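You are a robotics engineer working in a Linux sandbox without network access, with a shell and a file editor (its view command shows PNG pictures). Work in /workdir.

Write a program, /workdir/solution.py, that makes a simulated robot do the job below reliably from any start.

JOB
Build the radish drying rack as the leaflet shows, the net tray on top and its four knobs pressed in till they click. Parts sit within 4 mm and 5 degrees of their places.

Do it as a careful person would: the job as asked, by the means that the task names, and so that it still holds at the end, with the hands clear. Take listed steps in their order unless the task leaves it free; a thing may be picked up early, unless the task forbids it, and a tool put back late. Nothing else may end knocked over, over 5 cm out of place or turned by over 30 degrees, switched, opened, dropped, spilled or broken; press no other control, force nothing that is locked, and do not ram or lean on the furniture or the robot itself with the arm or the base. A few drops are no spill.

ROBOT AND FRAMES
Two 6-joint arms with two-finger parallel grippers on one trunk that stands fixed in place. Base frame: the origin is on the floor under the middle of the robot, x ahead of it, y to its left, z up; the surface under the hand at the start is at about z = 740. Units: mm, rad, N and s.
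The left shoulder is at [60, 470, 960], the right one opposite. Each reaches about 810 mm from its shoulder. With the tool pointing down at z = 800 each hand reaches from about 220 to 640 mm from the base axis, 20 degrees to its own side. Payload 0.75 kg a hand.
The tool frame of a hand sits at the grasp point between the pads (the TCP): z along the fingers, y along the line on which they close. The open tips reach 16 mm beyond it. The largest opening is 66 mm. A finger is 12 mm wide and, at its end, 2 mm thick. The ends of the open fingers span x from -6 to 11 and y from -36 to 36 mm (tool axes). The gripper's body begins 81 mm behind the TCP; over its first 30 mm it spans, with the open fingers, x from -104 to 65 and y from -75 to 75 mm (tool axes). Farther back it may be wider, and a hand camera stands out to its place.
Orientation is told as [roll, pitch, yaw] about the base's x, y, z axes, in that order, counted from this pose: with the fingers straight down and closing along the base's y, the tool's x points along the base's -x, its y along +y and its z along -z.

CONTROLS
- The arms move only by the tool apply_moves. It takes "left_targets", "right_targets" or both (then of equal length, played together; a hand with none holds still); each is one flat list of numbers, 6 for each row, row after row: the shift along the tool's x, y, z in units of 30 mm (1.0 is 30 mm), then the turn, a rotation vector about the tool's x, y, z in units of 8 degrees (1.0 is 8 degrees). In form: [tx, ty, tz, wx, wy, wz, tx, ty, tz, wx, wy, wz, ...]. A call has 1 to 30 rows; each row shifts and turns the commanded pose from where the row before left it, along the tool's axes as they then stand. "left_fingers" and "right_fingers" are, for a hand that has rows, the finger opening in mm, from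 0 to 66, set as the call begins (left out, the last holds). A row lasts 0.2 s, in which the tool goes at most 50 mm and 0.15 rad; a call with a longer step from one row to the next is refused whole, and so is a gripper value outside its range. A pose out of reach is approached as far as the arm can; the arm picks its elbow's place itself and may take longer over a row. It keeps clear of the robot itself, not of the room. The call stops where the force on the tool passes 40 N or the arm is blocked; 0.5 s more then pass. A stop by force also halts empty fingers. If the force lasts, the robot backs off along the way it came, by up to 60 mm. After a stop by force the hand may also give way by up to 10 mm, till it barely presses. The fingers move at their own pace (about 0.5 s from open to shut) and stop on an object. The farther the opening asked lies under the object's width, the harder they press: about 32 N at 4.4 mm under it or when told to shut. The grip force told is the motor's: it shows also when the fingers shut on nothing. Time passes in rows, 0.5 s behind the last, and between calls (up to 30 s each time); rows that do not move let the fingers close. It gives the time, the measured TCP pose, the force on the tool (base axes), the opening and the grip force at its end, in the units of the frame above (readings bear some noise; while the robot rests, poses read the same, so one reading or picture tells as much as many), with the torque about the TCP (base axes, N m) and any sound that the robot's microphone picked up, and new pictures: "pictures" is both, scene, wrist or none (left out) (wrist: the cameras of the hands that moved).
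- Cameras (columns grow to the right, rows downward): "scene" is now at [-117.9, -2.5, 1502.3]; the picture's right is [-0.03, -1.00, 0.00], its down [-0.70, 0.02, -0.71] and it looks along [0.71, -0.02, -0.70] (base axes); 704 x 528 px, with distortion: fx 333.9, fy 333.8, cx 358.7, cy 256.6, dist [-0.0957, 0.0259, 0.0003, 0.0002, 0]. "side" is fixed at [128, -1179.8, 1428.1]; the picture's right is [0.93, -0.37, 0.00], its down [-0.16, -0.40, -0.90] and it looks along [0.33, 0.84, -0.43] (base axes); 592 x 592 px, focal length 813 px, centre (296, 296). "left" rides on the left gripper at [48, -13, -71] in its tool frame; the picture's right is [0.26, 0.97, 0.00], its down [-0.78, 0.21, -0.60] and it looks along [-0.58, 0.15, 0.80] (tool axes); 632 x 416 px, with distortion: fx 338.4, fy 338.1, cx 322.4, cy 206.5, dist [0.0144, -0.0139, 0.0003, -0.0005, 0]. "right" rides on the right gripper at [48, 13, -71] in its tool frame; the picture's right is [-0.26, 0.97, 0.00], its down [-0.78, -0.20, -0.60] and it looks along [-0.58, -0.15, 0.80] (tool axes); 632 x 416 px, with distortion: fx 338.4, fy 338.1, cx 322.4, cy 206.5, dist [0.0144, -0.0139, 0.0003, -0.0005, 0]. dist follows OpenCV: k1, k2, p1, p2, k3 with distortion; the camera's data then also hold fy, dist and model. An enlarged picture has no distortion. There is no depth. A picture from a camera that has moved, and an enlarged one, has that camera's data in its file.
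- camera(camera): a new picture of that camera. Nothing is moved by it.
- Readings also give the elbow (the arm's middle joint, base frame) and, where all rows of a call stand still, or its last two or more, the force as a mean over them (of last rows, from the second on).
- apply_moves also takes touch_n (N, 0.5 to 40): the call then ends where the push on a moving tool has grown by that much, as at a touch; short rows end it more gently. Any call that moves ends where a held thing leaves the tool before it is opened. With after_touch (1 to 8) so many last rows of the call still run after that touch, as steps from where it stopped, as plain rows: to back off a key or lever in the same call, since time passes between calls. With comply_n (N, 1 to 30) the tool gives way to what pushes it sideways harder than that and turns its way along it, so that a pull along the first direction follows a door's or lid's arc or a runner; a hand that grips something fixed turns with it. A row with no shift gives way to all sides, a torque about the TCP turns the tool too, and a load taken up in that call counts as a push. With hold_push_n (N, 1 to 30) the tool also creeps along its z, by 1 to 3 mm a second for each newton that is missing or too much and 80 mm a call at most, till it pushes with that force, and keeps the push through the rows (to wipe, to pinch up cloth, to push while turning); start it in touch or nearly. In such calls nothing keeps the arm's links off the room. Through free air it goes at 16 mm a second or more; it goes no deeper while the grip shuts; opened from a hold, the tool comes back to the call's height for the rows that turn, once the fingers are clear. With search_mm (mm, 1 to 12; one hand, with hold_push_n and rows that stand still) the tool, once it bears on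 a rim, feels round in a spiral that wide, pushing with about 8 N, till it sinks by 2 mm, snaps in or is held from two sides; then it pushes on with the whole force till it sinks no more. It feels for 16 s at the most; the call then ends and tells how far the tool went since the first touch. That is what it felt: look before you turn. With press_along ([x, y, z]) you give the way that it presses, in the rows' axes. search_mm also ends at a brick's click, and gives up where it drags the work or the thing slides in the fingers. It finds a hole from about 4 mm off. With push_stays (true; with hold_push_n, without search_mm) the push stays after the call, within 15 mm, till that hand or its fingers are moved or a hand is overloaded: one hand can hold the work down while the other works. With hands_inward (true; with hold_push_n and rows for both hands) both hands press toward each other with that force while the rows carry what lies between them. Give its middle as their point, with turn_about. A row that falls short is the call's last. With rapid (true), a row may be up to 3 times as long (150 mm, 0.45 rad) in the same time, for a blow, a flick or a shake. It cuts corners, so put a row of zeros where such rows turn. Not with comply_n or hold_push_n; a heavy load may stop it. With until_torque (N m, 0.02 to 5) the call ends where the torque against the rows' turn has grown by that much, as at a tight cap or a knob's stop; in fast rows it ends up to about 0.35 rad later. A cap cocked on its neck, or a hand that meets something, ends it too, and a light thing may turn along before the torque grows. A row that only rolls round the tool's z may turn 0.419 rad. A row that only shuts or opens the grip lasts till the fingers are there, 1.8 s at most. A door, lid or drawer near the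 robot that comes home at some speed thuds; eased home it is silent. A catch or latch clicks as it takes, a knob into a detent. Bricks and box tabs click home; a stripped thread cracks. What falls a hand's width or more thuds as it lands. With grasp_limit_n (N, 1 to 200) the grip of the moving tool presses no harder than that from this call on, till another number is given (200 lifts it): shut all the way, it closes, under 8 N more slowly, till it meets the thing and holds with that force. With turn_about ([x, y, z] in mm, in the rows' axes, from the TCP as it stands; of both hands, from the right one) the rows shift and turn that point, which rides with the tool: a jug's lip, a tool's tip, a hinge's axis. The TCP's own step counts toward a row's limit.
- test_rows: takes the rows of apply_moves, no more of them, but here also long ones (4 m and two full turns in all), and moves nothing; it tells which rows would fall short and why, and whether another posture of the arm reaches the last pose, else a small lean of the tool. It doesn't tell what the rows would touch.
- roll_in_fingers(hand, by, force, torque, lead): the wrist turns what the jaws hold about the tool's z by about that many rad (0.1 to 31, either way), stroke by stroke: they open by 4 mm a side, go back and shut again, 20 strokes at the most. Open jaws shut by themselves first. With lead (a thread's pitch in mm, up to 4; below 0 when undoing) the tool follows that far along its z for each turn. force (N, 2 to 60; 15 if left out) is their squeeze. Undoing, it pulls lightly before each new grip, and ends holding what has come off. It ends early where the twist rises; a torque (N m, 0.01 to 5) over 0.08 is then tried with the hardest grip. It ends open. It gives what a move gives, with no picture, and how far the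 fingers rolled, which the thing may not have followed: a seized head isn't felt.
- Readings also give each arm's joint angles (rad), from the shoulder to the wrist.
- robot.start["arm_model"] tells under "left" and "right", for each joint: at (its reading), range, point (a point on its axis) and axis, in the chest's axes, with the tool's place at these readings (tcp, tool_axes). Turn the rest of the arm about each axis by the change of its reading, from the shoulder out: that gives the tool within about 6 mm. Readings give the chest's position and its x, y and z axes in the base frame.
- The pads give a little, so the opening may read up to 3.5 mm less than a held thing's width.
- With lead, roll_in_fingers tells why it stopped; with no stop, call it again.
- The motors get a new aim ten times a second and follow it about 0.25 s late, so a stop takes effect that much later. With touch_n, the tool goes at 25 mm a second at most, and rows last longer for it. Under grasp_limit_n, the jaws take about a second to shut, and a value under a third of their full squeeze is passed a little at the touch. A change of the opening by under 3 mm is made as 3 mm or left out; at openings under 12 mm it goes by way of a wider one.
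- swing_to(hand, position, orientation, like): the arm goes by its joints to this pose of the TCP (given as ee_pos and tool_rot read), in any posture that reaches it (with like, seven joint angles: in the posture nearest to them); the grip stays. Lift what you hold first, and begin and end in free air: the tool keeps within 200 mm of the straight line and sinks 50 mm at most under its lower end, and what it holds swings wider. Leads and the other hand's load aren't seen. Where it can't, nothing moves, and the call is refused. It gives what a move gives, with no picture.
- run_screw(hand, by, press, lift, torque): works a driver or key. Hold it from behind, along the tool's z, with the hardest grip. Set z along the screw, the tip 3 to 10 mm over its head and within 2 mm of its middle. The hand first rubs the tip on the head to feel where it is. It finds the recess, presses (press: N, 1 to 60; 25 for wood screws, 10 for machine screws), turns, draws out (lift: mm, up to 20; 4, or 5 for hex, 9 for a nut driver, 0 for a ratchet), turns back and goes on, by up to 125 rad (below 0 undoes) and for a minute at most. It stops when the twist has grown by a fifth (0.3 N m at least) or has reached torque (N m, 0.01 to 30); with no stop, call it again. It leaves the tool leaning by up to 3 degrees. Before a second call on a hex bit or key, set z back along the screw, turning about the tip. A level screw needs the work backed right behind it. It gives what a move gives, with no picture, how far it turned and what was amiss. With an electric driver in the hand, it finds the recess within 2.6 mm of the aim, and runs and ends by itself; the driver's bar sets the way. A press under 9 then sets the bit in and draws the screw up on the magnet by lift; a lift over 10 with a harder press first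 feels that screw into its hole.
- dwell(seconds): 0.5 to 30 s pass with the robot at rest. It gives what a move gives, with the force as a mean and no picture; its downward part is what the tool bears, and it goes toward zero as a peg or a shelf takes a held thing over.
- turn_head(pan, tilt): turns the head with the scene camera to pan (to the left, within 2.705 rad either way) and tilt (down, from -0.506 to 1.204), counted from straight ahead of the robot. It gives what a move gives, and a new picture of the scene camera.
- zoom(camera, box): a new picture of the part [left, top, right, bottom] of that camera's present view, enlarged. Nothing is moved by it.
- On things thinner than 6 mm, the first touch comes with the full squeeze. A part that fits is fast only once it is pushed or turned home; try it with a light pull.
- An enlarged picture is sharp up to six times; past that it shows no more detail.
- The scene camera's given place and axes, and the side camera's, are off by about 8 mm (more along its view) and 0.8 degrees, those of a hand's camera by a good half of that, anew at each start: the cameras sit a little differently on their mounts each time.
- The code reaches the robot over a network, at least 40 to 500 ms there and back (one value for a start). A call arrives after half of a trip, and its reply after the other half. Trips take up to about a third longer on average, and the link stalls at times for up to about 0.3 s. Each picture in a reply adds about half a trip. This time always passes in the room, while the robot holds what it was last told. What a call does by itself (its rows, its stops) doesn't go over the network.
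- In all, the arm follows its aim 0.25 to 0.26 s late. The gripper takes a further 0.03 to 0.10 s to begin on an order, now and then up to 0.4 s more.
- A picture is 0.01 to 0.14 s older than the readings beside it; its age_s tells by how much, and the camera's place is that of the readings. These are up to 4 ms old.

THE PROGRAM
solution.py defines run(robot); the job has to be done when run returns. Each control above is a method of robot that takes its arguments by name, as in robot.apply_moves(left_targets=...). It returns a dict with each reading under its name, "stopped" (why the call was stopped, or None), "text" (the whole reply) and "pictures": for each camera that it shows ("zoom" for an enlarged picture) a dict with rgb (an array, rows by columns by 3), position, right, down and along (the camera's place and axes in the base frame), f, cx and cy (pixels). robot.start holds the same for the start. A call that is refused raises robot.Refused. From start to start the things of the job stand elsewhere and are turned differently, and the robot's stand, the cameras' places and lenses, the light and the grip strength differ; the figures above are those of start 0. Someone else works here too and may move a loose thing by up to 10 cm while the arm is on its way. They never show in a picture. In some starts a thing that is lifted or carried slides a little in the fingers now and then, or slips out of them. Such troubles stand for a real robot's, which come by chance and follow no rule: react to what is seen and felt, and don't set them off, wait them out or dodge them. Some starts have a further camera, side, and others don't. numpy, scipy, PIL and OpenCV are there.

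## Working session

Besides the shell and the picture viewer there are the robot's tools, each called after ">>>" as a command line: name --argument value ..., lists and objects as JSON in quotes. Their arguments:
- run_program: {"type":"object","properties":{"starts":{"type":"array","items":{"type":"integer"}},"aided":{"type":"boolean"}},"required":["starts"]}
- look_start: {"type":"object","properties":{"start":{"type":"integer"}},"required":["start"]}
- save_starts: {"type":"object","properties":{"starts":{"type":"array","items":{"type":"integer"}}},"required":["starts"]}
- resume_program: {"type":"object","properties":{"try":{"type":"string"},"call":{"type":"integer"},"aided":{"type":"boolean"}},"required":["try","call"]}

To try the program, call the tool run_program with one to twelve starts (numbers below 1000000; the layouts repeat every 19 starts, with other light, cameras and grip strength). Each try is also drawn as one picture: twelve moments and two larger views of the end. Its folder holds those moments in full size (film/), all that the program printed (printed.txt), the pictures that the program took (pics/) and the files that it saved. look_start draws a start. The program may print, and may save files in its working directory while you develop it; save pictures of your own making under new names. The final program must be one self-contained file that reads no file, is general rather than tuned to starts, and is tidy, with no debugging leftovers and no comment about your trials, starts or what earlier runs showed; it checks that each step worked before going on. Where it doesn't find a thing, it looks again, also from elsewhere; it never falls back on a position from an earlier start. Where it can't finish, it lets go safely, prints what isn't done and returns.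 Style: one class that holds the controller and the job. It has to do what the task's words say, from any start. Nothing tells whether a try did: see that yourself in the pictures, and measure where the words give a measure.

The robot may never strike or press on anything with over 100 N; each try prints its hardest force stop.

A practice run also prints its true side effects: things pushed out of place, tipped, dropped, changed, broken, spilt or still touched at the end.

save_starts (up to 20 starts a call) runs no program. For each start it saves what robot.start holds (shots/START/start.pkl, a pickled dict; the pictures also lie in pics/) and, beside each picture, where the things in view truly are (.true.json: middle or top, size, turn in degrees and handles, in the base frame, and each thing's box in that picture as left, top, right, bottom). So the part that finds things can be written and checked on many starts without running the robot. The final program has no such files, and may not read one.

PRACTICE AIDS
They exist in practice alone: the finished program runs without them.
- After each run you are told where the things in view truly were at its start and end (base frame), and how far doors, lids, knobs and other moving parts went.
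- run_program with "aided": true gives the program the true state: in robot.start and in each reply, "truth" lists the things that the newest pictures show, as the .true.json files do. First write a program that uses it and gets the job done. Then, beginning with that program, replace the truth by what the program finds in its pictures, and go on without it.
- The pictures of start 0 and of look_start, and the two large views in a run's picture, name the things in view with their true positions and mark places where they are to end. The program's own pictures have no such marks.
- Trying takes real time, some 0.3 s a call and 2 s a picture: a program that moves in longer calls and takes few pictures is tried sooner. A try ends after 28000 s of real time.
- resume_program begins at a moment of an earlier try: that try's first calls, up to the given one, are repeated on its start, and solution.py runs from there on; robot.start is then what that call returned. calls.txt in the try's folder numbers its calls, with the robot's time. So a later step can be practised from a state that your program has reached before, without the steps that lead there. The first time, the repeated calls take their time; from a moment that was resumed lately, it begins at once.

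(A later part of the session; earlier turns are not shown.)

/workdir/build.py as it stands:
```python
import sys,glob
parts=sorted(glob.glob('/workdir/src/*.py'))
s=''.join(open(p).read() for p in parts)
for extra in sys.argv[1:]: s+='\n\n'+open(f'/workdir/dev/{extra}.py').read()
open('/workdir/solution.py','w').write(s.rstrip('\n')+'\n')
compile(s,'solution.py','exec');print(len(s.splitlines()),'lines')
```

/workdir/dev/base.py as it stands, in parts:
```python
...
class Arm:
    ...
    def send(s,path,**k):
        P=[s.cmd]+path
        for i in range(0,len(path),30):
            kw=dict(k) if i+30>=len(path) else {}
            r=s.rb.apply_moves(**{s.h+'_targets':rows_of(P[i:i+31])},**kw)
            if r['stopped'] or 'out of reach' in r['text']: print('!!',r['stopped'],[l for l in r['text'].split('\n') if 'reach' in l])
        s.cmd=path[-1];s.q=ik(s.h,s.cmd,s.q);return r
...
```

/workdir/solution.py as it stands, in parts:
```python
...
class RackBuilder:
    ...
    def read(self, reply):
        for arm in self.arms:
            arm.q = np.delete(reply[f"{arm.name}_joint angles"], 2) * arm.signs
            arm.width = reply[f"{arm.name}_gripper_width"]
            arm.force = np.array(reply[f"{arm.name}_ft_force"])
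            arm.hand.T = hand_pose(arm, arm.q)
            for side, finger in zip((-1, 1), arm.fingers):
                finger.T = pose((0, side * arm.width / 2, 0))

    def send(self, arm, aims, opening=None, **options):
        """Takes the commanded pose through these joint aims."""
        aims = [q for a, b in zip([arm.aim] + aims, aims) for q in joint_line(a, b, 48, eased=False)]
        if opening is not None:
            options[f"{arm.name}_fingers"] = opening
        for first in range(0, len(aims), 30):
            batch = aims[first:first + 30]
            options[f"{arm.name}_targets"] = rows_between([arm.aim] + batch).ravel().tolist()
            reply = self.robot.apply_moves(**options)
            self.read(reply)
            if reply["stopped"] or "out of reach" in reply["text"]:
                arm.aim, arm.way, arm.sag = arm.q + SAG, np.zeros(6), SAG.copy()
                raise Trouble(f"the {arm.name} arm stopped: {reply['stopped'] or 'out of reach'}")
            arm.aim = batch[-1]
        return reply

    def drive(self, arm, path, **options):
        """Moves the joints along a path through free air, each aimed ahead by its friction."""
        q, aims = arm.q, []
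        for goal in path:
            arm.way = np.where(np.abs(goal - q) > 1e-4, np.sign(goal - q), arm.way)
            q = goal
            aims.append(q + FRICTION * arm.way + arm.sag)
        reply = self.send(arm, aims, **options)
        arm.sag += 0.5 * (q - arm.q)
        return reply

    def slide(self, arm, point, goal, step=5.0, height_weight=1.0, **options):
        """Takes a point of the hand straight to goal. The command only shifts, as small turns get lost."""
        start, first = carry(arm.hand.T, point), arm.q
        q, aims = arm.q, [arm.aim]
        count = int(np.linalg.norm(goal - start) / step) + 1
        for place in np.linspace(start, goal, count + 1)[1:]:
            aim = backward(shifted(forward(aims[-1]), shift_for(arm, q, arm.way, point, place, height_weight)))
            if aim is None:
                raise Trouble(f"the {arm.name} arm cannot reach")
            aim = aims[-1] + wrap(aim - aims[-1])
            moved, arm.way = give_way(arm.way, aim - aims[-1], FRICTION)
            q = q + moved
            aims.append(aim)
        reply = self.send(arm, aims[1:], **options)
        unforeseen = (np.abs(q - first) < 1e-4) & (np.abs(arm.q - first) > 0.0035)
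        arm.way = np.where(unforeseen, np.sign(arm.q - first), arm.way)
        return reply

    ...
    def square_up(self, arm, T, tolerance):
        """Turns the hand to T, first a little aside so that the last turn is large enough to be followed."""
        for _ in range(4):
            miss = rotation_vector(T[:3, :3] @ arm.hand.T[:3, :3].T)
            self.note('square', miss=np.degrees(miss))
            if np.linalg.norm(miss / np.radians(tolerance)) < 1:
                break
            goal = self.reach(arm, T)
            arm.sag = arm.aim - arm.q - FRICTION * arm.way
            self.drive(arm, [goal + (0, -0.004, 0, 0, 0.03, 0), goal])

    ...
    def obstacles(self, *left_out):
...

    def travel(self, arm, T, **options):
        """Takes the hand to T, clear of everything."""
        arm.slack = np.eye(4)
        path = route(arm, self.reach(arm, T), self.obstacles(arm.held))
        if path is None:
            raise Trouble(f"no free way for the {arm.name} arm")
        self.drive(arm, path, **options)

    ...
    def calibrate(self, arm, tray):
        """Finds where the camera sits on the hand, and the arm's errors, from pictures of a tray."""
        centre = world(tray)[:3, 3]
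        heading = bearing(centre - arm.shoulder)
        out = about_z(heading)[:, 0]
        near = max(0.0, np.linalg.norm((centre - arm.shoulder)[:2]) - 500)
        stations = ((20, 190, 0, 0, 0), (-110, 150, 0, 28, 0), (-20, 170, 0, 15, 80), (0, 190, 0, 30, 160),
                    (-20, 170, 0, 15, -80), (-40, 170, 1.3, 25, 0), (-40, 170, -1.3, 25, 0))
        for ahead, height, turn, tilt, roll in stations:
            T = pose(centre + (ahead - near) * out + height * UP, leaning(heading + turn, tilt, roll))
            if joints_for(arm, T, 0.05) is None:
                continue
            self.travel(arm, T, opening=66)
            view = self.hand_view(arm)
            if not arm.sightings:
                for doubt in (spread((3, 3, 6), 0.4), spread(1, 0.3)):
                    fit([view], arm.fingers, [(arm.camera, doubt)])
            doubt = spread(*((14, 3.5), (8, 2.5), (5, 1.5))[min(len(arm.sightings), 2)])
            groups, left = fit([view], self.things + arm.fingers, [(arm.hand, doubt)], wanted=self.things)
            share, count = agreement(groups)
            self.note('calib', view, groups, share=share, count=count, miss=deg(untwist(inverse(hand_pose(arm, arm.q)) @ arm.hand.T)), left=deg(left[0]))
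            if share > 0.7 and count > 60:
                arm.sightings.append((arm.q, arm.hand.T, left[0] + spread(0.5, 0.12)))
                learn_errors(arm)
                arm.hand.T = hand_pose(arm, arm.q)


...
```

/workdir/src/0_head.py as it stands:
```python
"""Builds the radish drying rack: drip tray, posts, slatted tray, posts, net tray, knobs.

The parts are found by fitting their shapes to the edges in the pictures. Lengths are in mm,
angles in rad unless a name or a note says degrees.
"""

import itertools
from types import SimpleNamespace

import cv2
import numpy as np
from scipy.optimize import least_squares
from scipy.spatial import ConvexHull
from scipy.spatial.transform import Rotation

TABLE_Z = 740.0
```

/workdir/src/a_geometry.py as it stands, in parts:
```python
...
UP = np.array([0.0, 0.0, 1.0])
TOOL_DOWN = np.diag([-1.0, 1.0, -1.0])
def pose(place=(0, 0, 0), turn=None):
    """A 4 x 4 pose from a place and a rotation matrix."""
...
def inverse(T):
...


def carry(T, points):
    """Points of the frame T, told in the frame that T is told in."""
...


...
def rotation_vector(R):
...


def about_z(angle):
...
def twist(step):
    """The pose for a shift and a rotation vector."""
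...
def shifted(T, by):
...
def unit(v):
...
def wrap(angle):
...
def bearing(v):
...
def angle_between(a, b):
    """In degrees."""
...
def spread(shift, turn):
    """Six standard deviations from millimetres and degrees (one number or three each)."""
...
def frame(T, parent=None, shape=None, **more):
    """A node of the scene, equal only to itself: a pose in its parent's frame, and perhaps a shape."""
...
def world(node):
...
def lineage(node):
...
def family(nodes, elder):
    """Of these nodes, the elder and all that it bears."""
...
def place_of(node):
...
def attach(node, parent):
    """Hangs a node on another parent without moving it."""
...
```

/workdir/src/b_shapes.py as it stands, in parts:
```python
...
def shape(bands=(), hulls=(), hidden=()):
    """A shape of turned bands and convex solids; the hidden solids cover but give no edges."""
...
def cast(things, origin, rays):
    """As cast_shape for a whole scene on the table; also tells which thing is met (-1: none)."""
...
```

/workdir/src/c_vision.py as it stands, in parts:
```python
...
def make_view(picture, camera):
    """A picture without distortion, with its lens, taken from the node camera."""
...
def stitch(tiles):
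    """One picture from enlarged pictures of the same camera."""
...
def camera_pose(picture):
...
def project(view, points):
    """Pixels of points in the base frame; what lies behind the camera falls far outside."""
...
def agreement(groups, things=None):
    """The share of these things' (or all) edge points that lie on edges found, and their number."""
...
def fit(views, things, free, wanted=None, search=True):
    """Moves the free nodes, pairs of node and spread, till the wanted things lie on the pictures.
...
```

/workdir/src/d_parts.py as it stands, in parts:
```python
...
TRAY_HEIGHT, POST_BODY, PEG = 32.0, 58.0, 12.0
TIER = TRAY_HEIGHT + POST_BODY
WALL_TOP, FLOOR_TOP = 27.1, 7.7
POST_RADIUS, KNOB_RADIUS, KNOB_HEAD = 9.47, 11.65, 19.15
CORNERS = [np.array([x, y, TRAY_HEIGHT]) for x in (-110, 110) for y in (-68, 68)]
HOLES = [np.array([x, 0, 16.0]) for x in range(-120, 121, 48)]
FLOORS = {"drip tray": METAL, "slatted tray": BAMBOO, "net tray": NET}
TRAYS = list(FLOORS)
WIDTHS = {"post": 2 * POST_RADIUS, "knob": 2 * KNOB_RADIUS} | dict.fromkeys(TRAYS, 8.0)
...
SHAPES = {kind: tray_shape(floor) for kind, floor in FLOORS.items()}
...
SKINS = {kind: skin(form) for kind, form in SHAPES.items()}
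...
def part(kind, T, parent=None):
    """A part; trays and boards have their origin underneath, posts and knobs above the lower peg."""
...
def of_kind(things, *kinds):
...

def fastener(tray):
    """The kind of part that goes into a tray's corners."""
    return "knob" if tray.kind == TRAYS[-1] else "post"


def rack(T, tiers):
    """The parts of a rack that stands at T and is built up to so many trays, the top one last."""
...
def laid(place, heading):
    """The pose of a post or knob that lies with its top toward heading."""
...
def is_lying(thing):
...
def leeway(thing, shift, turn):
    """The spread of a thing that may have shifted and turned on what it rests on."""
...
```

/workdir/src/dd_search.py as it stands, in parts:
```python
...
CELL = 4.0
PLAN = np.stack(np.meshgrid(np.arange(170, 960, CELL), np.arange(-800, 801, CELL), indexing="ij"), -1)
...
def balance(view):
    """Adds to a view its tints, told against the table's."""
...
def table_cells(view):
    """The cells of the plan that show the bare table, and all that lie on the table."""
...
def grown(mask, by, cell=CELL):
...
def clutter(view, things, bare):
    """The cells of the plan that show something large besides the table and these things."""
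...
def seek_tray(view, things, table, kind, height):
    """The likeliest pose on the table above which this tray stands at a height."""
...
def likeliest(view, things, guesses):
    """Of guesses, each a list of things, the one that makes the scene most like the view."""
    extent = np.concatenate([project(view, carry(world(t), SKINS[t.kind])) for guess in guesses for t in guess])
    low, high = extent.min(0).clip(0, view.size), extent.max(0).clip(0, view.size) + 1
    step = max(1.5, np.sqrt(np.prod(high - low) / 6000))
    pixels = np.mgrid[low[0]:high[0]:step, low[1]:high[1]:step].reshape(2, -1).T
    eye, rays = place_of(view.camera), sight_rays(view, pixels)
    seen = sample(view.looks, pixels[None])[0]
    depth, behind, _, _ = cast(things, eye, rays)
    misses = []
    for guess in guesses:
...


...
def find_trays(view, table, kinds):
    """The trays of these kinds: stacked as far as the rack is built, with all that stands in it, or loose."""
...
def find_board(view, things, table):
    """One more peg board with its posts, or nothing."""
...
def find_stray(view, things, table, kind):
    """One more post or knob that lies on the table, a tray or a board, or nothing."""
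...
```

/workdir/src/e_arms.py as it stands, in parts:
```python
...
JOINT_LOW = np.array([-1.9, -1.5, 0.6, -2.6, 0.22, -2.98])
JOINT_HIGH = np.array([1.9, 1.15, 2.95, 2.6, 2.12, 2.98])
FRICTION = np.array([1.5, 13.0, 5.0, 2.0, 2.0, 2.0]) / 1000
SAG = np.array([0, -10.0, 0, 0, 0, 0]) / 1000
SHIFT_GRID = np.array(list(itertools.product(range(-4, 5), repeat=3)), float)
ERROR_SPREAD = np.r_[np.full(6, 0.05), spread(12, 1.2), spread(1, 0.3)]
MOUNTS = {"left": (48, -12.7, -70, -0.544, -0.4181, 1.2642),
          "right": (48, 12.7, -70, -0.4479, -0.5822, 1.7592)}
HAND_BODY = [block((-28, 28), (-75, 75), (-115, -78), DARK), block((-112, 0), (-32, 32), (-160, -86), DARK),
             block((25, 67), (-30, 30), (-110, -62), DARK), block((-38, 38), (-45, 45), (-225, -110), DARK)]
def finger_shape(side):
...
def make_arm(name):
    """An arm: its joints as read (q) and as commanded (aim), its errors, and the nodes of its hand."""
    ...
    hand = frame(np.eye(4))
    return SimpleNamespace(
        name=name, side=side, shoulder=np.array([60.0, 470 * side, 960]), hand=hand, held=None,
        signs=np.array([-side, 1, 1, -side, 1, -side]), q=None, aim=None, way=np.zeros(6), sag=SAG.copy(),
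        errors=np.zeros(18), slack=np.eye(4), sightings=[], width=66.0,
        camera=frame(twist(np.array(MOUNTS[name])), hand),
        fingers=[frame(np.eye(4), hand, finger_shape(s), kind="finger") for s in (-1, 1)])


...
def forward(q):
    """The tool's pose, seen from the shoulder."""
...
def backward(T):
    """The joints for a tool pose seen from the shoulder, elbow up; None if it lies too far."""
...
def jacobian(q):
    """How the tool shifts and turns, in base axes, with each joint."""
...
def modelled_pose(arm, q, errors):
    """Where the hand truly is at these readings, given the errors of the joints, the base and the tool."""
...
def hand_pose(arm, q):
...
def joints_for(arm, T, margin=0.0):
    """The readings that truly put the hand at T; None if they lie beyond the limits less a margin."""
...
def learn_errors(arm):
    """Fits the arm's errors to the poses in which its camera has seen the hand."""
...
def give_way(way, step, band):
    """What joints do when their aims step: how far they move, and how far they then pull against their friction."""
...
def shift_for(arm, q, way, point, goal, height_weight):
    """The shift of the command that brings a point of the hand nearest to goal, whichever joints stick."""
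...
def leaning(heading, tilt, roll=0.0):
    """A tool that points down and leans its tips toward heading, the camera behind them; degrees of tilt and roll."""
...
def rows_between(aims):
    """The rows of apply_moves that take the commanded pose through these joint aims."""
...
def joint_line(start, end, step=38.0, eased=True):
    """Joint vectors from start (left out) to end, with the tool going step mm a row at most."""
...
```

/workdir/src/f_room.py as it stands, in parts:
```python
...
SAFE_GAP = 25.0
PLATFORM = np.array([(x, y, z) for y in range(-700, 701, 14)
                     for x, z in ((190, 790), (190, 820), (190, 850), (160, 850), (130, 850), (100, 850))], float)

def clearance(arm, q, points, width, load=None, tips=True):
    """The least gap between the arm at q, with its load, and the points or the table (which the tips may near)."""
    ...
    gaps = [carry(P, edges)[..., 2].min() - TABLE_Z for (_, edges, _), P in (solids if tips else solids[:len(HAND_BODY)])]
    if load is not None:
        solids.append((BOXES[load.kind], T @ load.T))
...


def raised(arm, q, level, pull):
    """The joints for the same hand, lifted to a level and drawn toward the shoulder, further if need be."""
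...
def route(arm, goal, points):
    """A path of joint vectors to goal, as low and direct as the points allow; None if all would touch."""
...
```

```bash
cd /workdir && python - <<'EOF'
p='src/f_room.py';s=open(p).read()
old=s[s.index('def clearance'):s.index('    if load is not None:')]
s=s.replace(old,'''def obstacles(things, fence):
    """Points that the arms keep clear of."""
    return np.concatenate([PLATFORM, fence] + [carry(world(thing), SKINS[thing.kind]) for thing in things])


def clearance(arm, q, points, width, load=None, low=False):
    """The least gap between the arm at q, with its load, and the points or the table; if low, the tips may near that."""
    T = hand_pose(arm, q)
    solids = [(solid, T) for solid in HAND_BODY]
    for side, finger in zip((-1, 1), arm.fingers):
        solids += [(solid, T @ pose((0, side * width / 2, 0))) for solid in finger.shape.solids]
    gaps = [carry(P, edges)[..., 2].min() - TABLE_Z for (_, edges, _), P in solids]
    if low and min(gaps) > 1:
        gaps = gaps[:len(HAND_BODY)]
''')
open(p,'w').write(s)
p='src/e_arms.py';s=open(p).read()
s=s.replace('''        camera=frame(twist(np.array(MOUNTS[name])), hand),
''','''        camera=frame(twist(np.array(MOUNTS[name])), hand), body=frame(np.eye(4), hand, shape(hidden=HAND_BODY)),
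''').replace('finger_shape(s), kind="finger")','finger_shape(s))')
s=s.replace('''SHIFT_GRID =''','''STIFFNESS = 230e3  # N mm per rad
SHIFT_GRID =''',1)
s=s.replace('''    return SimpleNamespace(
        name=name,''','''    return SimpleNamespace(
        name=name,''')
open(p,'w').write(s)
EOF
cat > src/g_plans.py <<'EOF'
# ---------------------------------------------------------------- grips and plans

BACK_OFF, HOVER = 45.0, 24.0
OPENINGS = {"post": 38, "knob": 44} | dict.fromkeys(TRAYS, 28)
SPINS = [pose(turn=about_z(angle)) for angle in np.radians(np.arange(0, 360, 15))]
TCP, FINGERTIP = np.zeros(3), np.array([6, 0, 16.2])
FAIR_COST = 5.0


def alike(kind, T):
    """The poses in which a part looks as it does at T."""
    return [T @ spin for spin in (SPINS[::12] if kind in TRAYS else SPINS)]


def pinch(place, heading, tilt, room):
    """The hand that pinches at place and reaches no farther than room below it; tilt in degrees."""
    R = leaning(heading, tilt)
    corner = max(-R[2, 0] * (x - 1.5) for x in (-5, 9))
    return pose(place, R) @ pose((-1.5, 0, -max(2.0, 16.2 + (room - corner) / R[2, 2])))


def grasps(thing):
    """Ways to take a thing where it is: for each, its cost and the hand poses that give the same hold."""
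    T, kind = world(thing), thing.kind
    if kind in TRAYS:
        walls = [((x, 68 * s, WALL_TOP), 0, abs(x) / 60) for s in (-1, 1) for x in (0, -35, 35)]
        walls += [((110 * s, 0, WALL_TOP), np.pi / 2, 0.6) for s in (-1, 1)]
        return [(cost + abs(tilt) / 40, [T @ pinch(place, heading + flip, tilt, WALL_TOP - FLOOR_TOP - 3)])
                for place, heading, cost in walls for flip in (0, np.pi) for tilt in (0, 12, -12, 24, -24, 36)]
    if is_lying(thing):
        middle = carry(T, (0, 0, 9.5 if kind == "knob" else 36))
        return [(0.0, [pinch(middle, bearing(T[:, 2]) + flip, tilt, WIDTHS[kind] / 2 - 2.2)])
                for flip in (0, np.pi) for tilt in (-38, -33, -25, -12, 0, 12, 25, 33, 39, 45, 51)]
    height = 9.5 if kind == "knob" else 42
    T = T if T[2, 2] > 0 else T @ pose(KNOB_HEAD * UP, TOOL_DOWN)
    return [(abs(tilt - 20) / 40, [T @ spin @ pinch(height * UP, 0, tilt, height - 2.2) for spin in SPINS])
            for tilt in (0, 10, 18, 26, 34, 42, 50, -20, -35)]


def posture_cost(q):
    room = np.minimum(q - JOINT_LOW, JOINT_HIGH - q)
    return (0.06 / (room + 0.04)).sum() + 0.3 * abs(q[3]) + 0.05 * abs(q[5])


def best_station(arm, poses, points, opening):
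    """Of the hand poses for taking or leaving a thing, the cheapest that can be come to and left: (cost, pose)."""
    reachable = []
    for T in poses:
        if T[2, 2] > 0.25 or np.linalg.norm(T[:3, 3] - arm.shoulder) > 800:
            continue
        joints = []
        for P in (T, shifted(T, HOVER * UP), T @ pose(-BACK_OFF * UP)):
            joints.append(joints_for(arm, P, 0.05))
            if joints[-1] is None:
                break
        else:
            reachable.append((max(posture_cost(q) for q in joints), T, joints))
    best = (np.inf, None)
    for cost, T, (at, above, behind) in sorted(reachable, key=lambda r: r[0]):
        if cost >= best[0]:
            break
        gap = clearance(arm, at, points, opening, low=True)
        if gap > 3:
            gap = min(gap, clearance(arm, behind, points, opening), clearance(arm, above, points, opening) + 3)
        if gap > 3:
            best = min(best, (cost + max(0.0, 12 / gap - 0.6), T), key=lambda b: b[0])
    return best


def best_leaving(arm, kind, hold, goal, points):
    """The cheapest hand pose for leaving a part at goal, given its pose in the hand: (cost, pose)."""
    return best_station(arm, [T @ inverse(hold) for T in alike(kind, goal)], points, OPENINGS[kind])


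def best_move(arms, thing, goal, points, whim=0.0):
    """The cheapest way to take a thing and leave it at goal; with some whim, not always the same one."""
    best = SimpleNamespace(cost=np.inf)
    for arm in arms:
        if arm.held is thing:
            return SimpleNamespace(cost=best_leaving(arm, thing.kind, thing.T, goal, points)[0], thing=thing, arm=arm)
    for arm, (cost, poses) in itertools.product(arms, grasps(thing)):
        taking, T = best_station(arm, poses, points, OPENINGS[thing.kind])
        cost += taking + whim * np.random.random()
        if cost < best.cost:
            hold = inverse(T) @ world(thing)
            cost += best_leaving(arm, thing.kind, hold, goal, points)[0]
            if cost < best.cost:
                best = SimpleNamespace(cost=cost, thing=thing, arm=arm, hold=hold)
    return best


def gap_around(T, points):
    """How far the points stay, seen from above, from a tray at T."""
    beyond = np.abs(carry(inverse(T), points)[:, :2]) - SHAPES[TRAYS[0]].high[:2]
    return np.linalg.norm(beyond.clip(0), axis=1).min(initial=1000)


def site_cost(arms, T, points):
    """How awkward it is to build the rack at T among these points."""
    corners, gap = carry(T, CORNERS), gap_around(T, points)
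    reach = np.min([np.linalg.norm((corners - arm.shoulder)[:, :2], axis=1) for arm in arms], axis=0).max()
    return max(0, reach - 590) / 30 + max(0, 390 - corners[:, 0].min()) / 30 + (max(0, 80 / gap - 1.5) if gap > 8 else np.inf)


def ordered_corners(tray):
    """A tray's corners, the two on the left first and of each two the far one first."""
    corners = sorted(CORNERS, key=lambda corner: -carry(world(tray), corner)[1])
    return [corner for two in (corners[:2], corners[2:]) for corner in sorted(two, key=lambda c: -carry(world(tray), c)[0])]


EOF
cat > src/h_job.py <<'EOF'
# ---------------------------------------------------------------- the job

STEPS = ["drip tray", "lower posts", "slatted tray", "upper posts", "net tray", "knobs"]
COUNTS = {"post": 8, "knob": 4, "board": 2} | dict.fromkeys(TRAYS, 1)
WORKTOP = [(x, y, TABLE_Z) for x in (190, 800) for y in (-760, 760)] + [(600, 0, 1000)]
KNOB_PROUD = 2.3  # a knob that has not clicked stands this much above its seat


class RackBuilder:
    """Drives both arms and builds the rack. A step that goes wrong raises RuntimeError."""

    def __init__(self, robot):
        self.robot = robot
        self.arms = [make_arm("left"), make_arm("right")]
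        self.head, self.head_picture = frame(np.eye(4)), None
        self.lens = frame(np.eye(4), self.head)
        self.things, self.fence, self.table = [], np.zeros((0, 3)), None
        self.unchecked, self.clicked, self.sounds = [], set(), ""
        self.site, self.surveyed, self.calibrated = None, False, False
        self.step, self.setbacks = 0, 0
        self.read(robot.start)
        for arm in self.arms:
            arm.aim = arm.q.copy()

    # ------------------------------------------------------------ moving

    def read(self, reply):
        self.sounds += str(reply.get("heard", ""))
        for arm in self.arms:
            arm.q = np.delete(reply[f"{arm.name}_joint angles"], 2) * arm.signs
            arm.width = reply[f"{arm.name}_gripper_width"]
            arm.force = np.array(reply[f"{arm.name}_ft_force"])
            arm.hand.T = hand_pose(arm, arm.q)
            for side, finger in zip((-1, 1), arm.fingers):
                finger.T = pose((0, side * arm.width / 2, 0))

    def send(self, arm, aims, opening=None, **options):
        """Takes the commanded pose through these joint aims."""
        aims = [q for a, b in zip([arm.aim] + aims, aims) for q in joint_line(a, b, 48, eased=False)]
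        if opening is not None:
            options[f"{arm.name}_fingers"] = opening
        for first in range(0, len(aims), 30):
            batch = aims[first:first + 30]
            options[f"{arm.name}_targets"] = rows_between([arm.aim] + batch).ravel().tolist()
            reply = self.robot.apply_moves(**options)
            self.read(reply)
            halted = reply["stopped"] or "out of reach" in reply["text"]
            arm.aim = arm.q.copy() if halted else batch[-1]
            if halted:
                arm.way, arm.sag = np.zeros(6), SAG.copy()
            if arm.held and arm.width < WIDTHS[arm.held.kind] / 2:
                self.things.remove(arm.held)
                lost, arm.held = arm.held, None
                raise RuntimeError(f"the {lost.kind} slipped out of the {arm.name} hand")
            if halted:
                raise RuntimeError(f"the {arm.name} arm stopped: {reply['stopped'] or 'out of reach'}")
        return reply

    def drive(self, arm, path, **options):
        """Moves the joints along a path through free air, each aimed ahead by its friction."""
        q, aims = arm.q, []
        for goal in path:
            arm.way = np.where(np.abs(goal - q) > 1e-4, np.sign(goal - q), arm.way)
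            q = goal
            aims.append(q + FRICTION * arm.way + arm.sag)
        self.send(arm, aims, **options)
        arm.sag += 0.5 * (q - arm.q)

    def slide(self, arm, point, goal, step=5.0, height_weight=1.0):
        """Takes a point of the hand straight to goal. The command only shifts, as small turns get lost."""
        start, first = carry(arm.hand.T, point), arm.q
        q, aims = arm.q, [arm.aim]
        count = int(np.linalg.norm(goal - start) / step) + 1
        for place in np.linspace(start, goal, count + 1)[1:]:
            aim = backward(shifted(forward(aims[-1]), shift_for(arm, q, arm.way, point, place, height_weight)))
            if aim is None:
                raise RuntimeError(f"the {arm.name} arm cannot reach")
            aim = aims[-1] + wrap(aim - aims[-1])
            moved, arm.way = give_way(arm.way, aim - aims[-1], FRICTION)
            q = q + moved
            aims.append(aim)
        self.send(arm, aims[1:])
        unforeseen = (np.abs(q - first) < 1e-4) & (np.abs(arm.q - first) > 0.0035)
        arm.way = np.where(unforeseen, np.sign(arm.q - first), arm.way)

    def settle(self, arm, point, goal, height=1.5, tries=5):
        """Brings a point of the hand onto goal, in height to within height; gives how far it stays above."""
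        for _ in range(tries):
            miss = goal - carry(arm.hand.T, point)
            if np.hypot(*miss[:2]) < 0.7 and abs(miss[2]) < height:
                break
            self.slide(arm, point, goal, 12, 0.7 / height)
        return (carry(arm.hand.T, point) - goal)[2]

    def lift(self, arm, point, by):
        """Raises a point of the hand straight up, the first part of the way with care."""
        start = carry(arm.hand.T, point)
        for height in (10, by):
            self.slide(arm, point, start + height * UP, 4)

    def square_up(self, arm, T, tolerance):
        """Turns the hand to T, first a little aside so that the last turn is large enough to be followed."""
        for _ in range(4):
            miss = rotation_vector(T[:3, :3] @ arm.hand.T[:3, :3].T)
            if np.linalg.norm(miss / np.radians(tolerance)) < 1:
                break
            goal = self.reach(arm, T)
            arm.sag = arm.aim - arm.q - FRICTION * arm.way
            self.drive(arm, [goal + (0, -0.004, 0, 0, 0.03, 0), goal])

    def reach(self, arm, T):
        q = joints_for(arm, T)
        if q is None:
            raise RuntimeError(f"the {arm.name} arm cannot reach")
        return q

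    def points(self, *left_out):
        return obstacles([thing for thing in self.things if thing not in left_out], self.fence)

    def travel(self, arm, T, **options):
        """Takes the hand to T, clear of everything."""
        arm.slack = np.eye(4)
        path = route(arm, self.reach(arm, T), self.points(arm.held))
        if path is None:
            raise RuntimeError(f"there is no free way for the {arm.name} arm")
        self.drive(arm, path, **options)

    def visit(self, arm, T):
        """Takes the empty hand to a lookout; tells whether there was room for it."""
        q = joints_for(arm, T, 0.05)
        if q is None or clearance(arm, q, self.points(), 66) < SAFE_GAP + 5:
            return False
        self.travel(arm, T, opening=66)
        return True

    def grip(self, arm, opening):
        self.send(arm, [arm.aim] * 2, opening=opening)

    def park(self, *arms):
        """Takes the arms out of each other's way and out of the head's view."""
        for arm in arms:
            T = pose((330, 640 * arm.side, 1060), leaning(0.56 * arm.side, 0))
            if arm.held:
                T = pose(T[:3, 3], about_z(bearing(T[:3, 3] - arm.shoulder) - arm.q[0]) @ arm.hand.T[:3, :3])
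                T = hand_pose(arm, raised(arm, np.r_[0.56 * arm.side, arm.q[1:]], 1060, 0))
            if np.linalg.norm(place_of(arm.hand) - T[:3, 3]) < 40:
                continue
            if route(arm, self.reach(arm, T), self.points(arm.held)) is None:
                self.drive(arm, joint_line(arm.q, raised(arm, arm.q, place_of(arm.hand)[2] + 70, 0), 15))
            self.travel(arm, T)

    def make_way(self, arm):
        self.park(*(other for other in self.arms if other is not arm))

    # ------------------------------------------------------------ seeing

    def hand_view(self, arm):
        return make_view(self.send(arm, [arm.aim], pictures="wrist")["pictures"][arm.name], arm.camera)

    def head_view(self, points, lens):
        """A sharp view of the region round the points, put together from enlarged pictures."""
        picture = self.head_picture
        local = carry(inverse(self.head.T), points)
        pixels = picture["f"] * local[:, :2] / local[:, 2:] + (picture["cx"], picture["cy"])
        (left, top), (right, bottom) = np.clip([pixels.min(0) - 6, pixels.max(0) + 6], 0, picture["rgb"].shape[1::-1])
        cuts = np.linspace(left, right, int(0.7 * (right - left) / (bottom - top)) + 2)
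        boxes = [(max(left, a - 4), top, min(right, b + 4), bottom) for a, b in zip(cuts, cuts[1:])]
        tiles = [self.robot.zoom(camera="scene", box=[int(v) for v in box])["pictures"]["zoom"] for box in boxes]
        return make_view(stitch(tiles), lens)

    def turn_head(self, pan):
        self.head_picture = self.robot.turn_head(pan=pan, tilt=0.85)["pictures"]["scene"]
        self.head.T = camera_pose(self.head_picture)

    def calibrate_head(self):
        """Finds how the scene camera sits on its mount from the trays, which lie flat and are of known size."""
        self.turn_head(0.0)
        self.lens.T = np.eye(4)
        view, trays = balance(self.head_view(WORKTOP, self.lens)), []
        table = table_cells(view)[1]
        for kind in TRAYS[::-1]:
            tray = part(kind, seek_tray(view, trays, table, kind, 0))
            if agreement(fit([view], [tray], [(tray, spread(6, (1, 1, 3)))])[0])[0] > 0.55:
                trays.append(part(kind, pose((*tray.T[:2, 3], TABLE_Z), about_z(bearing(tray.T[:, 0])))))
        for _ in range(2):
            fit([view], trays, [(self.lens, spread(8, 0.8))] + [(t, leeway(t, 15, 3)) for t in trays], search=False)

    def missing(self, kind):
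        return COUNTS[kind] - len(of_kind(self.things, kind))

    def gather(self, view, hands):
        """Adds the posts and knobs that lie about in a view, as far as any are missing."""
        for kind in ("knob", "post"):
            for _ in range(self.missing(kind)):
                self.things += find_stray(view, self.things + hands, self.table, kind)

    def survey(self):
        """Finds all parts anew, and what else stands on the table."""
        self.park(*self.arms)
        held = [arm.held for arm in self.arms if arm.held]
        for pan in (0.0, 0.15, -0.15):
            self.turn_head(pan)
            view = balance(self.head_view(WORKTOP, self.lens))
            bare, table = table_cells(view)
            things = find_trays(view, table, [kind for kind in TRAYS if not of_kind(held, kind)])
            for _ in range(COUNTS["board"]):
                things += find_board(view, things, table)
            lacking = [kind for kind in TRAYS + ["board"] if len(of_kind(things + held, kind)) < COUNTS[kind]]
            if not lacking:
                break
        else:
            raise RuntimeError(f"the {lacking[0]} is not to be seen")
        foreign = clutter(view, things, bare)
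        self.things, self.table, self.fence = things + held, table & ~foreign, fence_round(foreign)
        self.gather(view, [])
        if not held:
            self.search_closely()
        self.unchecked = [knob for knob in of_kind(self.things, "knob") if knob.parent is None]
        self.surveyed = True

    def search_closely(self):
        """Looks with the hand cameras, from several sides, for posts and knobs that the head cannot see."""
        for arm, (x, y, heading) in itertools.product(self.arms, LOOKOUTS):
            if self.calibrated and (self.missing("post") > 0 or self.missing("knob") > 0):
                self.make_way(arm)
                if self.visit(arm, pose((x, y * arm.side, 1050), leaning(heading * arm.side, 0))):
                    view = self.hand_view(arm)
                    fit([view], self.things + arm.fingers, [(arm.hand, spread(3, 0.6))], wanted=self.things)
                    self.gather(balance(view), arm.fingers)

    def calibrate_arm(self, arm, tray):
        """Finds where the camera sits on the hand, and the arm's errors, from pictures of a tray."""
        arm.sightings, arm.errors = [], np.zeros(18)
        heading = bearing(place_of(tray) - arm.shoulder)
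        near = max(0.0, np.linalg.norm((place_of(tray) - arm.shoulder)[:2]) - 500)
        for ahead, height, turn, tilt, roll in TRAY_LOOKOUTS:
            place = place_of(tray) + about_z(heading) @ (ahead - near, 0, height)
            if not self.visit(arm, pose(place, leaning(heading + turn, tilt, roll))):
                continue
            view = self.hand_view(arm)
            if not arm.sightings:
                for doubt in (spread((3, 3, 6), 0.4), spread(1, 0.3)):
                    fit([view], arm.fingers, [(arm.camera, doubt)])
            doubt = spread(*((14, 3.5), (8, 2.5), (5, 1.5))[min(len(arm.sightings), 2)])
            groups, left = fit([view], self.things + arm.fingers, [(arm.hand, doubt)], wanted=self.things)
            share, count = agreement(groups)
            if share > 0.7 and count > 60:
                arm.sightings.append((arm.q, arm.hand.T, left[0] + spread(0.5, 0.12)))
                learn_errors(arm)
            arm.hand.T = hand_pose(arm, arm.q)

    def calibrate(self):
        """Calibrates the head, then each arm over its nearest tray; again if that was moved meanwhile."""
        self.park(*self.arms)
        self.calibrate_head()
        self.survey()
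        arms = self.arms
        for _ in range(3):
            trays = [min(of_kind(self.things, *TRAYS), key=lambda t: np.linalg.norm(place_of(t) - arm.shoulder))
                     for arm in arms]
            for arm, tray in zip(arms, trays):
                self.make_way(arm)
                self.calibrate_arm(arm, tray)
            self.survey()
            arms = [arm for arm, tray in zip(arms, trays) if len(arm.sightings) < 4
                    or np.linalg.norm(place_of(of_kind(self.things, tray.kind)[0]) - place_of(tray)) > 3]
            if not arms:
                self.calibrated = True
                return self.search_closely()
        raise RuntimeError(f"the {arms[0].name} arm could not be calibrated")

    def check_hold(self, arm, view):
        """Sees how the load sits in the fingers; it may have slid or turned between them."""
        thing, hold, results = arm.held, arm.held.T, []
        for handicap, doubt in ((0, spread(2, 2)), (0.06, spread((7, 1.5, 7), (2, 12, 2)))):
            thing.parent, thing.T = frame(np.eye(4), arm.hand), hold
            groups, _ = fit([view], self.things + arm.fingers, [(thing.parent, doubt)], wanted=[thing])
            attach(thing, arm.hand)
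            results.append((agreement(groups)[0] - handicap, thing.T))
        share, thing.T = max(results, key=lambda result: result[0])
        if share < 0.4:
            raise RuntimeError(f"the {thing.kind} does not sit in the {arm.name} hand as it should")

    def look(self, arm, target, play=1.0):
        """Corrects from fresh pictures where the hand, its load and a target are; play scales the target's own doubt."""
        views = [self.hand_view(arm)]
        if arm.held:
            self.check_hold(arm, views[0])
        if target is None:
            return
        root = lineage(target)[-1]
        group = family(self.things, root)
        wanted, free = list(group), [(arm.hand, spread(1.5, 0.4)), (root, leeway(root, 5, 2))]
        if target is not root:
            free.append((target, play * spread((0.6, 0.6, 0.4), (0.4, 0.4, 0.3) if target.kind in TRAYS else (1.5, 1.5, 0))))
        if arm.held and arm.held.kind in TRAYS:
            lens = frame(np.eye(4), self.lens)
            views.append(self.head_view(obstacles([target, arm.held], np.zeros((0, 3)))[len(PLATFORM):], lens))
            wanted.append(arm.held)
            free += [(lens, spread(2, 0.1)), (arm.held, spread(0.5, 0.3))]
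        groups, _ = fit(views, self.things + arm.fingers + [arm.body], free, wanted)
        if agreement(groups, group)[0] < 0.5 or agreement(groups, [target])[0] < 0.4:
            raise RuntimeError(f"the {target.kind} is not where it was")
        arm.slack = inverse(modelled_pose(arm, arm.q, arm.errors)) @ arm.hand.T

    # ------------------------------------------------------------ handling

    def plan(self, thing, goal):
        for arm in self.arms:
            arm.slack = np.eye(4)
        return best_move(self.arms, thing, goal, self.points(thing), min(1.0, 0.4 * self.setbacks))

    def take(self, arm, thing, hold):
        """Grips a thing so that it has the pose hold in the hand, and lifts it."""
        self.travel(arm, world(thing) @ inverse(hold) @ pose(-BACK_OFF * UP), opening=OPENINGS[thing.kind])
        self.look(arm, thing)
        T = world(thing) @ inverse(hold)
        self.square_up(arm, T @ pose((5 - BACK_OFF) * UP), 1.2)
        self.slide(arm, TCP, carry(T, -20 * UP), 10)
        self.slide(arm, TCP, T[:3, 3] + 2 * UP, 7)
        self.settle(arm, TCP, T[:3, 3], 1.0)
        self.grip(arm, 0)
        if abs(arm.width - WIDTHS[thing.kind] + 1) > 2.5:
            raise RuntimeError(f"the {arm.name} hand did not get hold of the {thing.kind}")
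        thing.origin, arm.held = world(thing), thing
        attach(thing, arm.hand)
        self.lift(arm, carry(thing.T, foot(thing)), HOVER)

    def lower(self, arm, seat, goal):
        """Brings the load gently down to goal, a pose in the seat's frame; tells whether it got there."""
        thing = arm.held
        tray = thing.kind in TRAYS

        def target(height):
            return shifted(world(frame(goal, seat)), height * UP)

        def sink(height, *limits):
            return self.settle(arm, carry(thing.T, foot(thing)), carry(target(height), foot(thing)), *limits)

        self.square_up(arm, target(HOVER - 2) @ inverse(thing.T), (0.5, 0.5, 0.25) if tray else 0.5)
        self.slide(arm, carry(thing.T, foot(thing)), carry(target(17), foot(thing)), 4)
        sink(15)
        if tray:
            self.look(arm, seat)
            sink(15)
        if all(sink(height, 0.8, 3) < 4 for height in (9, 6, 3)):
            sink(0.5, 0.8, 3)
            self.look(arm, seat)
            if angle_between(world(thing)[:3, 2], target(0)[:3, 2]) < 2 and sink(-0.3, 0.8, 2) < 2:
                return True
        self.lift(arm, carry(thing.T, foot(thing)), HOVER - (world(thing) - target(0))[2, 3])
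        return False

    def leave(self, arm, seat, goal):
        """Leaves the load at goal, a pose in the frame of seat (None: on the table), and checks that it sits there."""
        thing = arm.held
        for _ in range(5):
            arm.slack, hold = np.eye(4), thing.T
            T = best_leaving(arm, thing.kind, hold, world(frame(goal, seat)), self.points(thing))[1]
            if T is None:
                raise RuntimeError(f"the {thing.kind} cannot be set down as it is held")
            goal = inverse(world(frame(np.eye(4), seat))) @ T @ hold
            self.travel(arm, shifted(T, HOVER * UP))
            self.look(arm, seat)
            if angle_between(hold[:3, 2], thing.T[:3, 2]) < 5 and self.lower(arm, seat, goal):
                break
        else:
            raise RuntimeError(f"the {thing.kind} does not go into its place")
        arm.held, thing.parent, thing.T = None, seat, goal
        self.grip(arm, OPENINGS[thing.kind])
        self.slide(arm, TCP, carry(arm.hand.T, -BACK_OFF * UP), 10)
        self.look(arm, thing, 4.0)
        off = inverse(goal) @ thing.T
        if seat and (np.linalg.norm(off[:3, 3]) > 3 or angle_between(off[:3, 2], UP) > (2 if thing.kind in TRAYS else 4)):
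            attach(thing, None)

    def move(self, plan, seat, goal):
        self.make_way(plan.arm)
        if not plan.arm.held:
            self.take(plan.arm, plan.thing, plan.hold)
        self.leave(plan.arm, seat, goal)

    def press(self, knob):
        """Presses a knob down with the shut fingers, ever harder, till it clicks; then checks its height."""
        points, options = self.points(knob), []
        for arm, tilt in itertools.product(self.arms, (0, 8, 16, 24, 32, 40)):
            arm.slack = np.eye(4)
            top = carry(world(knob), KNOB_HEAD * UP)
            poses = [pose(top) @ spin @ pose(turn=leaning(0, tilt)) @ pose(-FINGERTIP) for spin in SPINS]
            cost, T = best_station(arm, poses, points, 0)
            options.append((cost + tilt / 25 + np.linalg.norm(place_of(arm.hand) - top) / 2000, arm, T))
        _, arm, T = min(options, key=lambda option: option[0])
        if T is None:
            raise RuntimeError("a knob cannot be reached from above")
        self.make_way(arm)
        self.travel(arm, shifted(T, HOVER * UP), opening=30)
        self.look(arm, knob, 2.0)
        self.grip(arm, 0)
        top = carry(world(knob), KNOB_HEAD * UP)
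        self.slide(arm, FINGERTIP, top + 5 * UP, 4)
        self.settle(arm, FINGERTIP, top + 2 * UP, 1.0)
        self.sounds, aims, motion = "", [arm.aim], jacobian(arm.q)
        trim = np.zeros(3)
        for push in np.arange(4, 52, 3.5):
            aims.append(aims[0] - push * motion[2] / STIFFNESS + np.linalg.inv(motion)[:, :3] @ trim)
            self.send(arm, aims[-1:])
            trim += 0.7 * (top - carry(arm.hand.T, FINGERTIP)) * (1, 1, 0)
            if "snap" in self.sounds or arm.force[2] > 35.5:
                break
        self.send(arm, aims[::-1])
        self.lift(arm, FINGERTIP, HOVER)
        self.grip(arm, 30)
        self.look(arm, knob, 4.0)
        if "snap" not in self.sounds and knob.T[2, 3] > TRAY_HEIGHT + KNOB_PROUD / 3:
            raise RuntimeError("a knob does not click")

    # ------------------------------------------------------------ building

    def loose(self, kind):
        """The parts of a kind that are not in the rack: one that is in a hand, or else all."""
        held = of_kind([arm.held for arm in self.arms if arm.held], kind)
        return held or [thing for thing in of_kind(self.things, kind) if lineage(thing)[-1].kind != TRAYS[0]]

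    def sites(self, base):
        """Poses for the rack that both arms reach well, the best first; where its base stands now is preferred."""
        points = self.points(base, *of_kind(self.things, "knob"))
        points = points[points[:, 0] > 200]
        knobs = [place_of(knob)[None] for knob in self.loose("knob")]
        options = [(1.5, pose((x, y, TABLE_Z), about_z(np.pi / 2 + turn)))
                   for x in range(440, 561, 20) for y in range(-200, 201, 10) for turn in (0, -0.2, 0.2)]
        if base.parent is None and abs(base.T[2, 3] - TABLE_Z) < 2:
            options.append((0.0, base.T))
        options = [(cost + site_cost(self.arms, T, points) + 0.5 * sum(gap_around(T, k) < 30 for k in knobs), T)
                   for cost, T in options]
        return [T for cost, T in sorted(options, key=lambda option: option[0]) if cost < np.inf]

    def lay_aside(self, thing, goals, later, cost):
        """Lays a post or knob where it can be taken to a goal at less than this cost, among the later things."""
        eye, radius = place_of(self.lens), WIDTHS[thing.kind] / 2
        future = obstacles([other for other in later if other is not thing], self.fence)
        taken = np.r_[future, self.points(thing)][:, :2]
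        spots = np.c_[PLAN[::5, ::5][~grown(~self.table, 45)[::5, ::5]], :] if False else PLAN[::5, ::5][~grown(~self.table, 45)[::5, ::5]]
        spots = np.c_[spots, np.full(len(spots), TABLE_Z + radius)]
        room = KDTree(taken).query(spots[:, :2])[0]
        seen = cast(later + self.things, eye, unit(spots - eye))[3] < 0
        reach = np.min([np.linalg.norm((spots - arm.shoulder)[:, :2], axis=1) for arm in self.arms], axis=0)
        cost_of_spot = np.abs(reach - 400) / 100 + 100 / room + np.linalg.norm(spots - place_of(thing), axis=1) / 400
        spots = [spots[k] for k in np.argsort(cost_of_spot) if room[k] > 45 and seen[k] and reach[k] < 620]
        while spots:
            spot = spots[0]
            spots = [other for other in spots if np.linalg.norm(other - spot) > 90]
            for heading in np.radians((180, 90, -90, 0)):
                T = laid(spot, heading)
                plan = self.plan(thing, T)
                if plan.cost < np.inf and any(best_move(self.arms, part(thing.kind, T), goal, future).cost < cost for goal in goals):
                    self.move(plan, None, T)
                    return True
        return False

    def free_a_knob(self):
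        """Lays aside one knob that the rack would stand on, hide or put out of reach; tells whether it did."""
        built = rack(self.site, len(TRAYS))
        later = built + of_kind(self.things, "board", "knob")
        goals = [world(built[-1]) @ pose(corner) for corner in CORNERS]
        while self.unchecked:
            knob = self.unchecked.pop()
            points = obstacles([thing for thing in later if thing is not knob], self.fence)
            eye = place_of(self.lens)
            hidden = cast(built, eye, unit(place_of(knob) - eye)[None])[3][0] >= 0
            if hidden or all(best_move(self.arms, knob, goal, points).cost > FAIR_COST + 1.5 for goal in goals):
                if self.lay_aside(knob, goals, later, FAIR_COST):
                    return True
        return False

    def set_base(self, base):
        """Sets the drip tray where the rack can be built; tells whether it had to be moved."""
        knobs = obstacles(self.loose("knob"), np.zeros((0, 3)))
        for T in [T for T in self.sites(base) if T is base.T or gap_around(T, knobs) > 10][:60]:
            if T is base.T:
                self.site = T
                return False
            plan = self.plan(base, T)
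            if plan.cost < np.inf:
                self.move(plan, None, T)
                self.surveyed = False
                return True
        raise RuntimeError("there is no room for the drip tray")

    def fill_corner(self, tray, corners):
        """Puts a post or knob into one of these corners of a tray, or lays one ready for that."""
        kind, options = fastener(tray), []
        for corner in corners:
            goal = pose(corner + KNOB_PROUD * (kind == "knob") * UP)
            shoulder = self.arms[not any(corner is left for left in ordered_corners(tray)[:2])].shoulder
            for thing in sorted(self.loose(kind), key=lambda t: (t.parent is not None, np.linalg.norm(place_of(t) - shoulder))):
                plan = self.plan(thing, world(tray) @ goal)
                if plan.cost < FAIR_COST:
                    return self.move(plan, tray, goal)
                options.append((plan, goal))
        if not options:
            raise RuntimeError(f"a {kind} is not to be found")
        plan, goal = min(options, key=lambda option: option[0].cost)
        for thing in self.loose(kind) if plan.cost > FAIR_COST + 3 else []:
            if self.lay_aside(thing, [world(tray) @ pose(c) for c in corners], self.things, min(plan.cost - 2, 2 * FAIR_COST)):
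                return
        if plan.cost == np.inf:
            raise RuntimeError(f"no {kind} can be brought to the {tray.kind}")
        self.move(plan, tray, goal)

    def stack(self, below):
        """Sets the next tray on the four posts."""
        tray = self.loose(TRAYS[TRAYS.index(below.kind) + 1])[0]
        plan = self.plan(tray, world(below) @ pose(TIER * UP))
        if plan.cost == np.inf:
            raise RuntimeError(f"the {tray.kind} cannot be brought to the rack")
        self.move(plan, below, pose(TIER * UP))
        self.surveyed = tray.parent is None

    def advance(self):
        """Does the next thing that the leaflet asks for; tells whether anything was left to do."""
        if not self.calibrated:
            self.calibrate()
        if not self.surveyed:
            self.survey()
        base = of_kind(self.things, TRAYS[0])[0]
        built = family(self.things, base)
        top = max(of_kind(built, *TRAYS), key=lambda tray: TRAYS.index(tray.kind))
        held = [arm.held.kind for arm in self.arms if arm.held]
        bare = len(built) == 1 and held != ["post"]
        self.site = (self.sites(base) + [base.T])[0] if bare else world(base)
        if top.kind != TRAYS[-1] and not held and self.free_a_knob():
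            return True
        if bare and held != ["knob"] and self.set_base(base):
            return True
        corners = ordered_corners(top)
        filled = [[t for t in built if t.parent is top and np.linalg.norm(t.T[:3, 3] - c) < 10] for c in corners]
        empty = [corner for corner, there in zip(corners, filled) if not there]
        self.step = min(1 + 2 * TRAYS.index(top.kind) + (not empty), len(STEPS) - 1)
        if held == ["knob"] and top.kind != TRAYS[-1]:
            self.put_back()
        elif top.kind == TRAYS[-1]:
            self.clicked &= {k for k in range(4) if filled[k]}
            waiting = [k for k in range(4) if filled[k] and k not in self.clicked]
            if waiting and not held:
                self.press(filled[waiting[0]][0])
                self.clicked.add(waiting[0])
                self.surveyed = len(self.clicked) < 4
            elif empty:
                self.fill_corner(top, empty)
            else:
                return False
        elif empty:
            self.fill_corner(top, empty)
        else:
            self.stack(top)
        return True

    def put_back(self):
        """Leaves what a hand holds where it was taken from."""
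        for arm in self.arms:
            if arm.held:
                self.leave(arm, None, arm.held.origin)

    def get_clear(self):
        """Opens the empty hands and takes the arms away."""
        for arm in self.arms:
            if not arm.held and arm.width < 27:
                self.grip(arm, 40)
        self.park(*self.arms)

    def work(self):
        """Builds the rack; after each trouble it looks at everything again."""
        trouble = "it takes too many steps"
        for _ in range(90):
            try:
                if self.setbacks and not self.surveyed:
                    self.get_clear()
                if not self.advance():
                    print("The rack is built and its four knobs have clicked.")
                    return
                self.setbacks = 0
            except (RuntimeError, self.robot.Refused) as error:
                self.surveyed, self.setbacks = False, self.setbacks + 1
                if self.setbacks > 5:
                    trouble = error
                    break
        for ending in (self.put_back, self.get_clear):
            with contextlib.suppress(RuntimeError, self.robot.Refused):
                ending()
        print(f"Not done: {', '.join(STEPS[self.step:])} ({trouble}).")


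def run(robot):
    RackBuilder(robot).work()
EOF
python - <<'EOF'
p='/workdir/src/0_head.py';s=open(p).read()
s=s.replace('import itertools','import contextlib\nimport itertools').replace('import ConvexHull','import ConvexHull, KDTree');open(p,'w').write(s)
p='/workdir/src/h_job.py';s=open(p).read()
s=s.replace("np.c_[PLAN[::5, ::5][~grown(~self.table, 45)[::5, ::5]], :] if False else ","")
s=s.replace('''KNOB_PROUD =''','''LOOKOUTS = [(520, 330, -1.4), (330, 200, -0.3), (330, 420, 0.3), (560, 260, -0.7)]  # x, y, heading on the left side
TRAY_LOOKOUTS = [(20, 190, 0, 0, 0), (-110, 150, 0, 28, 0), (-20, 170, 0, 15, 80), (0, 190, 0, 30, 160),
                 (-20, 170, 0, 15, -80), (-40, 170, 1.3, 25, 0), (-40, 170, -1.3, 25, 0)]  # ahead, up, turn, tilt, roll
KNOB_PROUD =''',1)
s=s.replace('''                T = pose(T[:3, 3], about_z(bearing(T[:3, 3] - arm.shoulder) - arm.q[0]) @ arm.hand.T[:3, :3])
''','')
s=s.replace('obstacles([target, arm.held], np.zeros((0, 3)))[len(PLATFORM):]','skins([target, arm.held])').replace('obstacles(self.loose("knob"), np.zeros((0, 3)))','skins(self.loose("knob"))')
open(p,'w').write(s)
p='/workdir/src/f_room.py';s=open(p).read()
s=s.replace('''    return np.concatenate([PLATFORM, fence] + [carry(world(thing), SKINS[thing.kind]) for thing in things])
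''','''    return np.concatenate([PLATFORM, fence, skins(things)])


def fence_round(cells):
    """Points that wall in these cells of the plan, as far as they lie at the back of the table."""
    rim = PLAN[cells & grown(~cells, CELL) & (PLAN[..., 0] > 600)][::3]
    return np.concatenate([np.c_[rim, np.full(len(rim), TABLE_Z + height)] for height in range(10, 280, 24)])
''')
open(p,'w').write(s)
p='/workdir/src/d_parts.py';s=open(p).read()
s=s.replace('''def fastener(''','''def skins(things):
    return np.concatenate([np.zeros((0, 3))] + [carry(world(thing), SKINS[thing.kind]) for thing in things])


def foot(thing):
    """The point of a part that meets its seat first."""
    return np.zeros(3) if thing.kind in TRAYS else -PEG * UP


def fastener(''')
open(p,'w').write(s)
p='/workdir/src/dd_search.py';s=open(p).read()
s=s.replace('''extent = np.concatenate([project(view, carry(world(t), SKINS[t.kind])) for guess in guesses for t in guess])''','''extent = project(view, skins(sum(guesses, [])))''')
open(p,'w').write(s)
EOF
python build.py
```

```text
1714 lines
```

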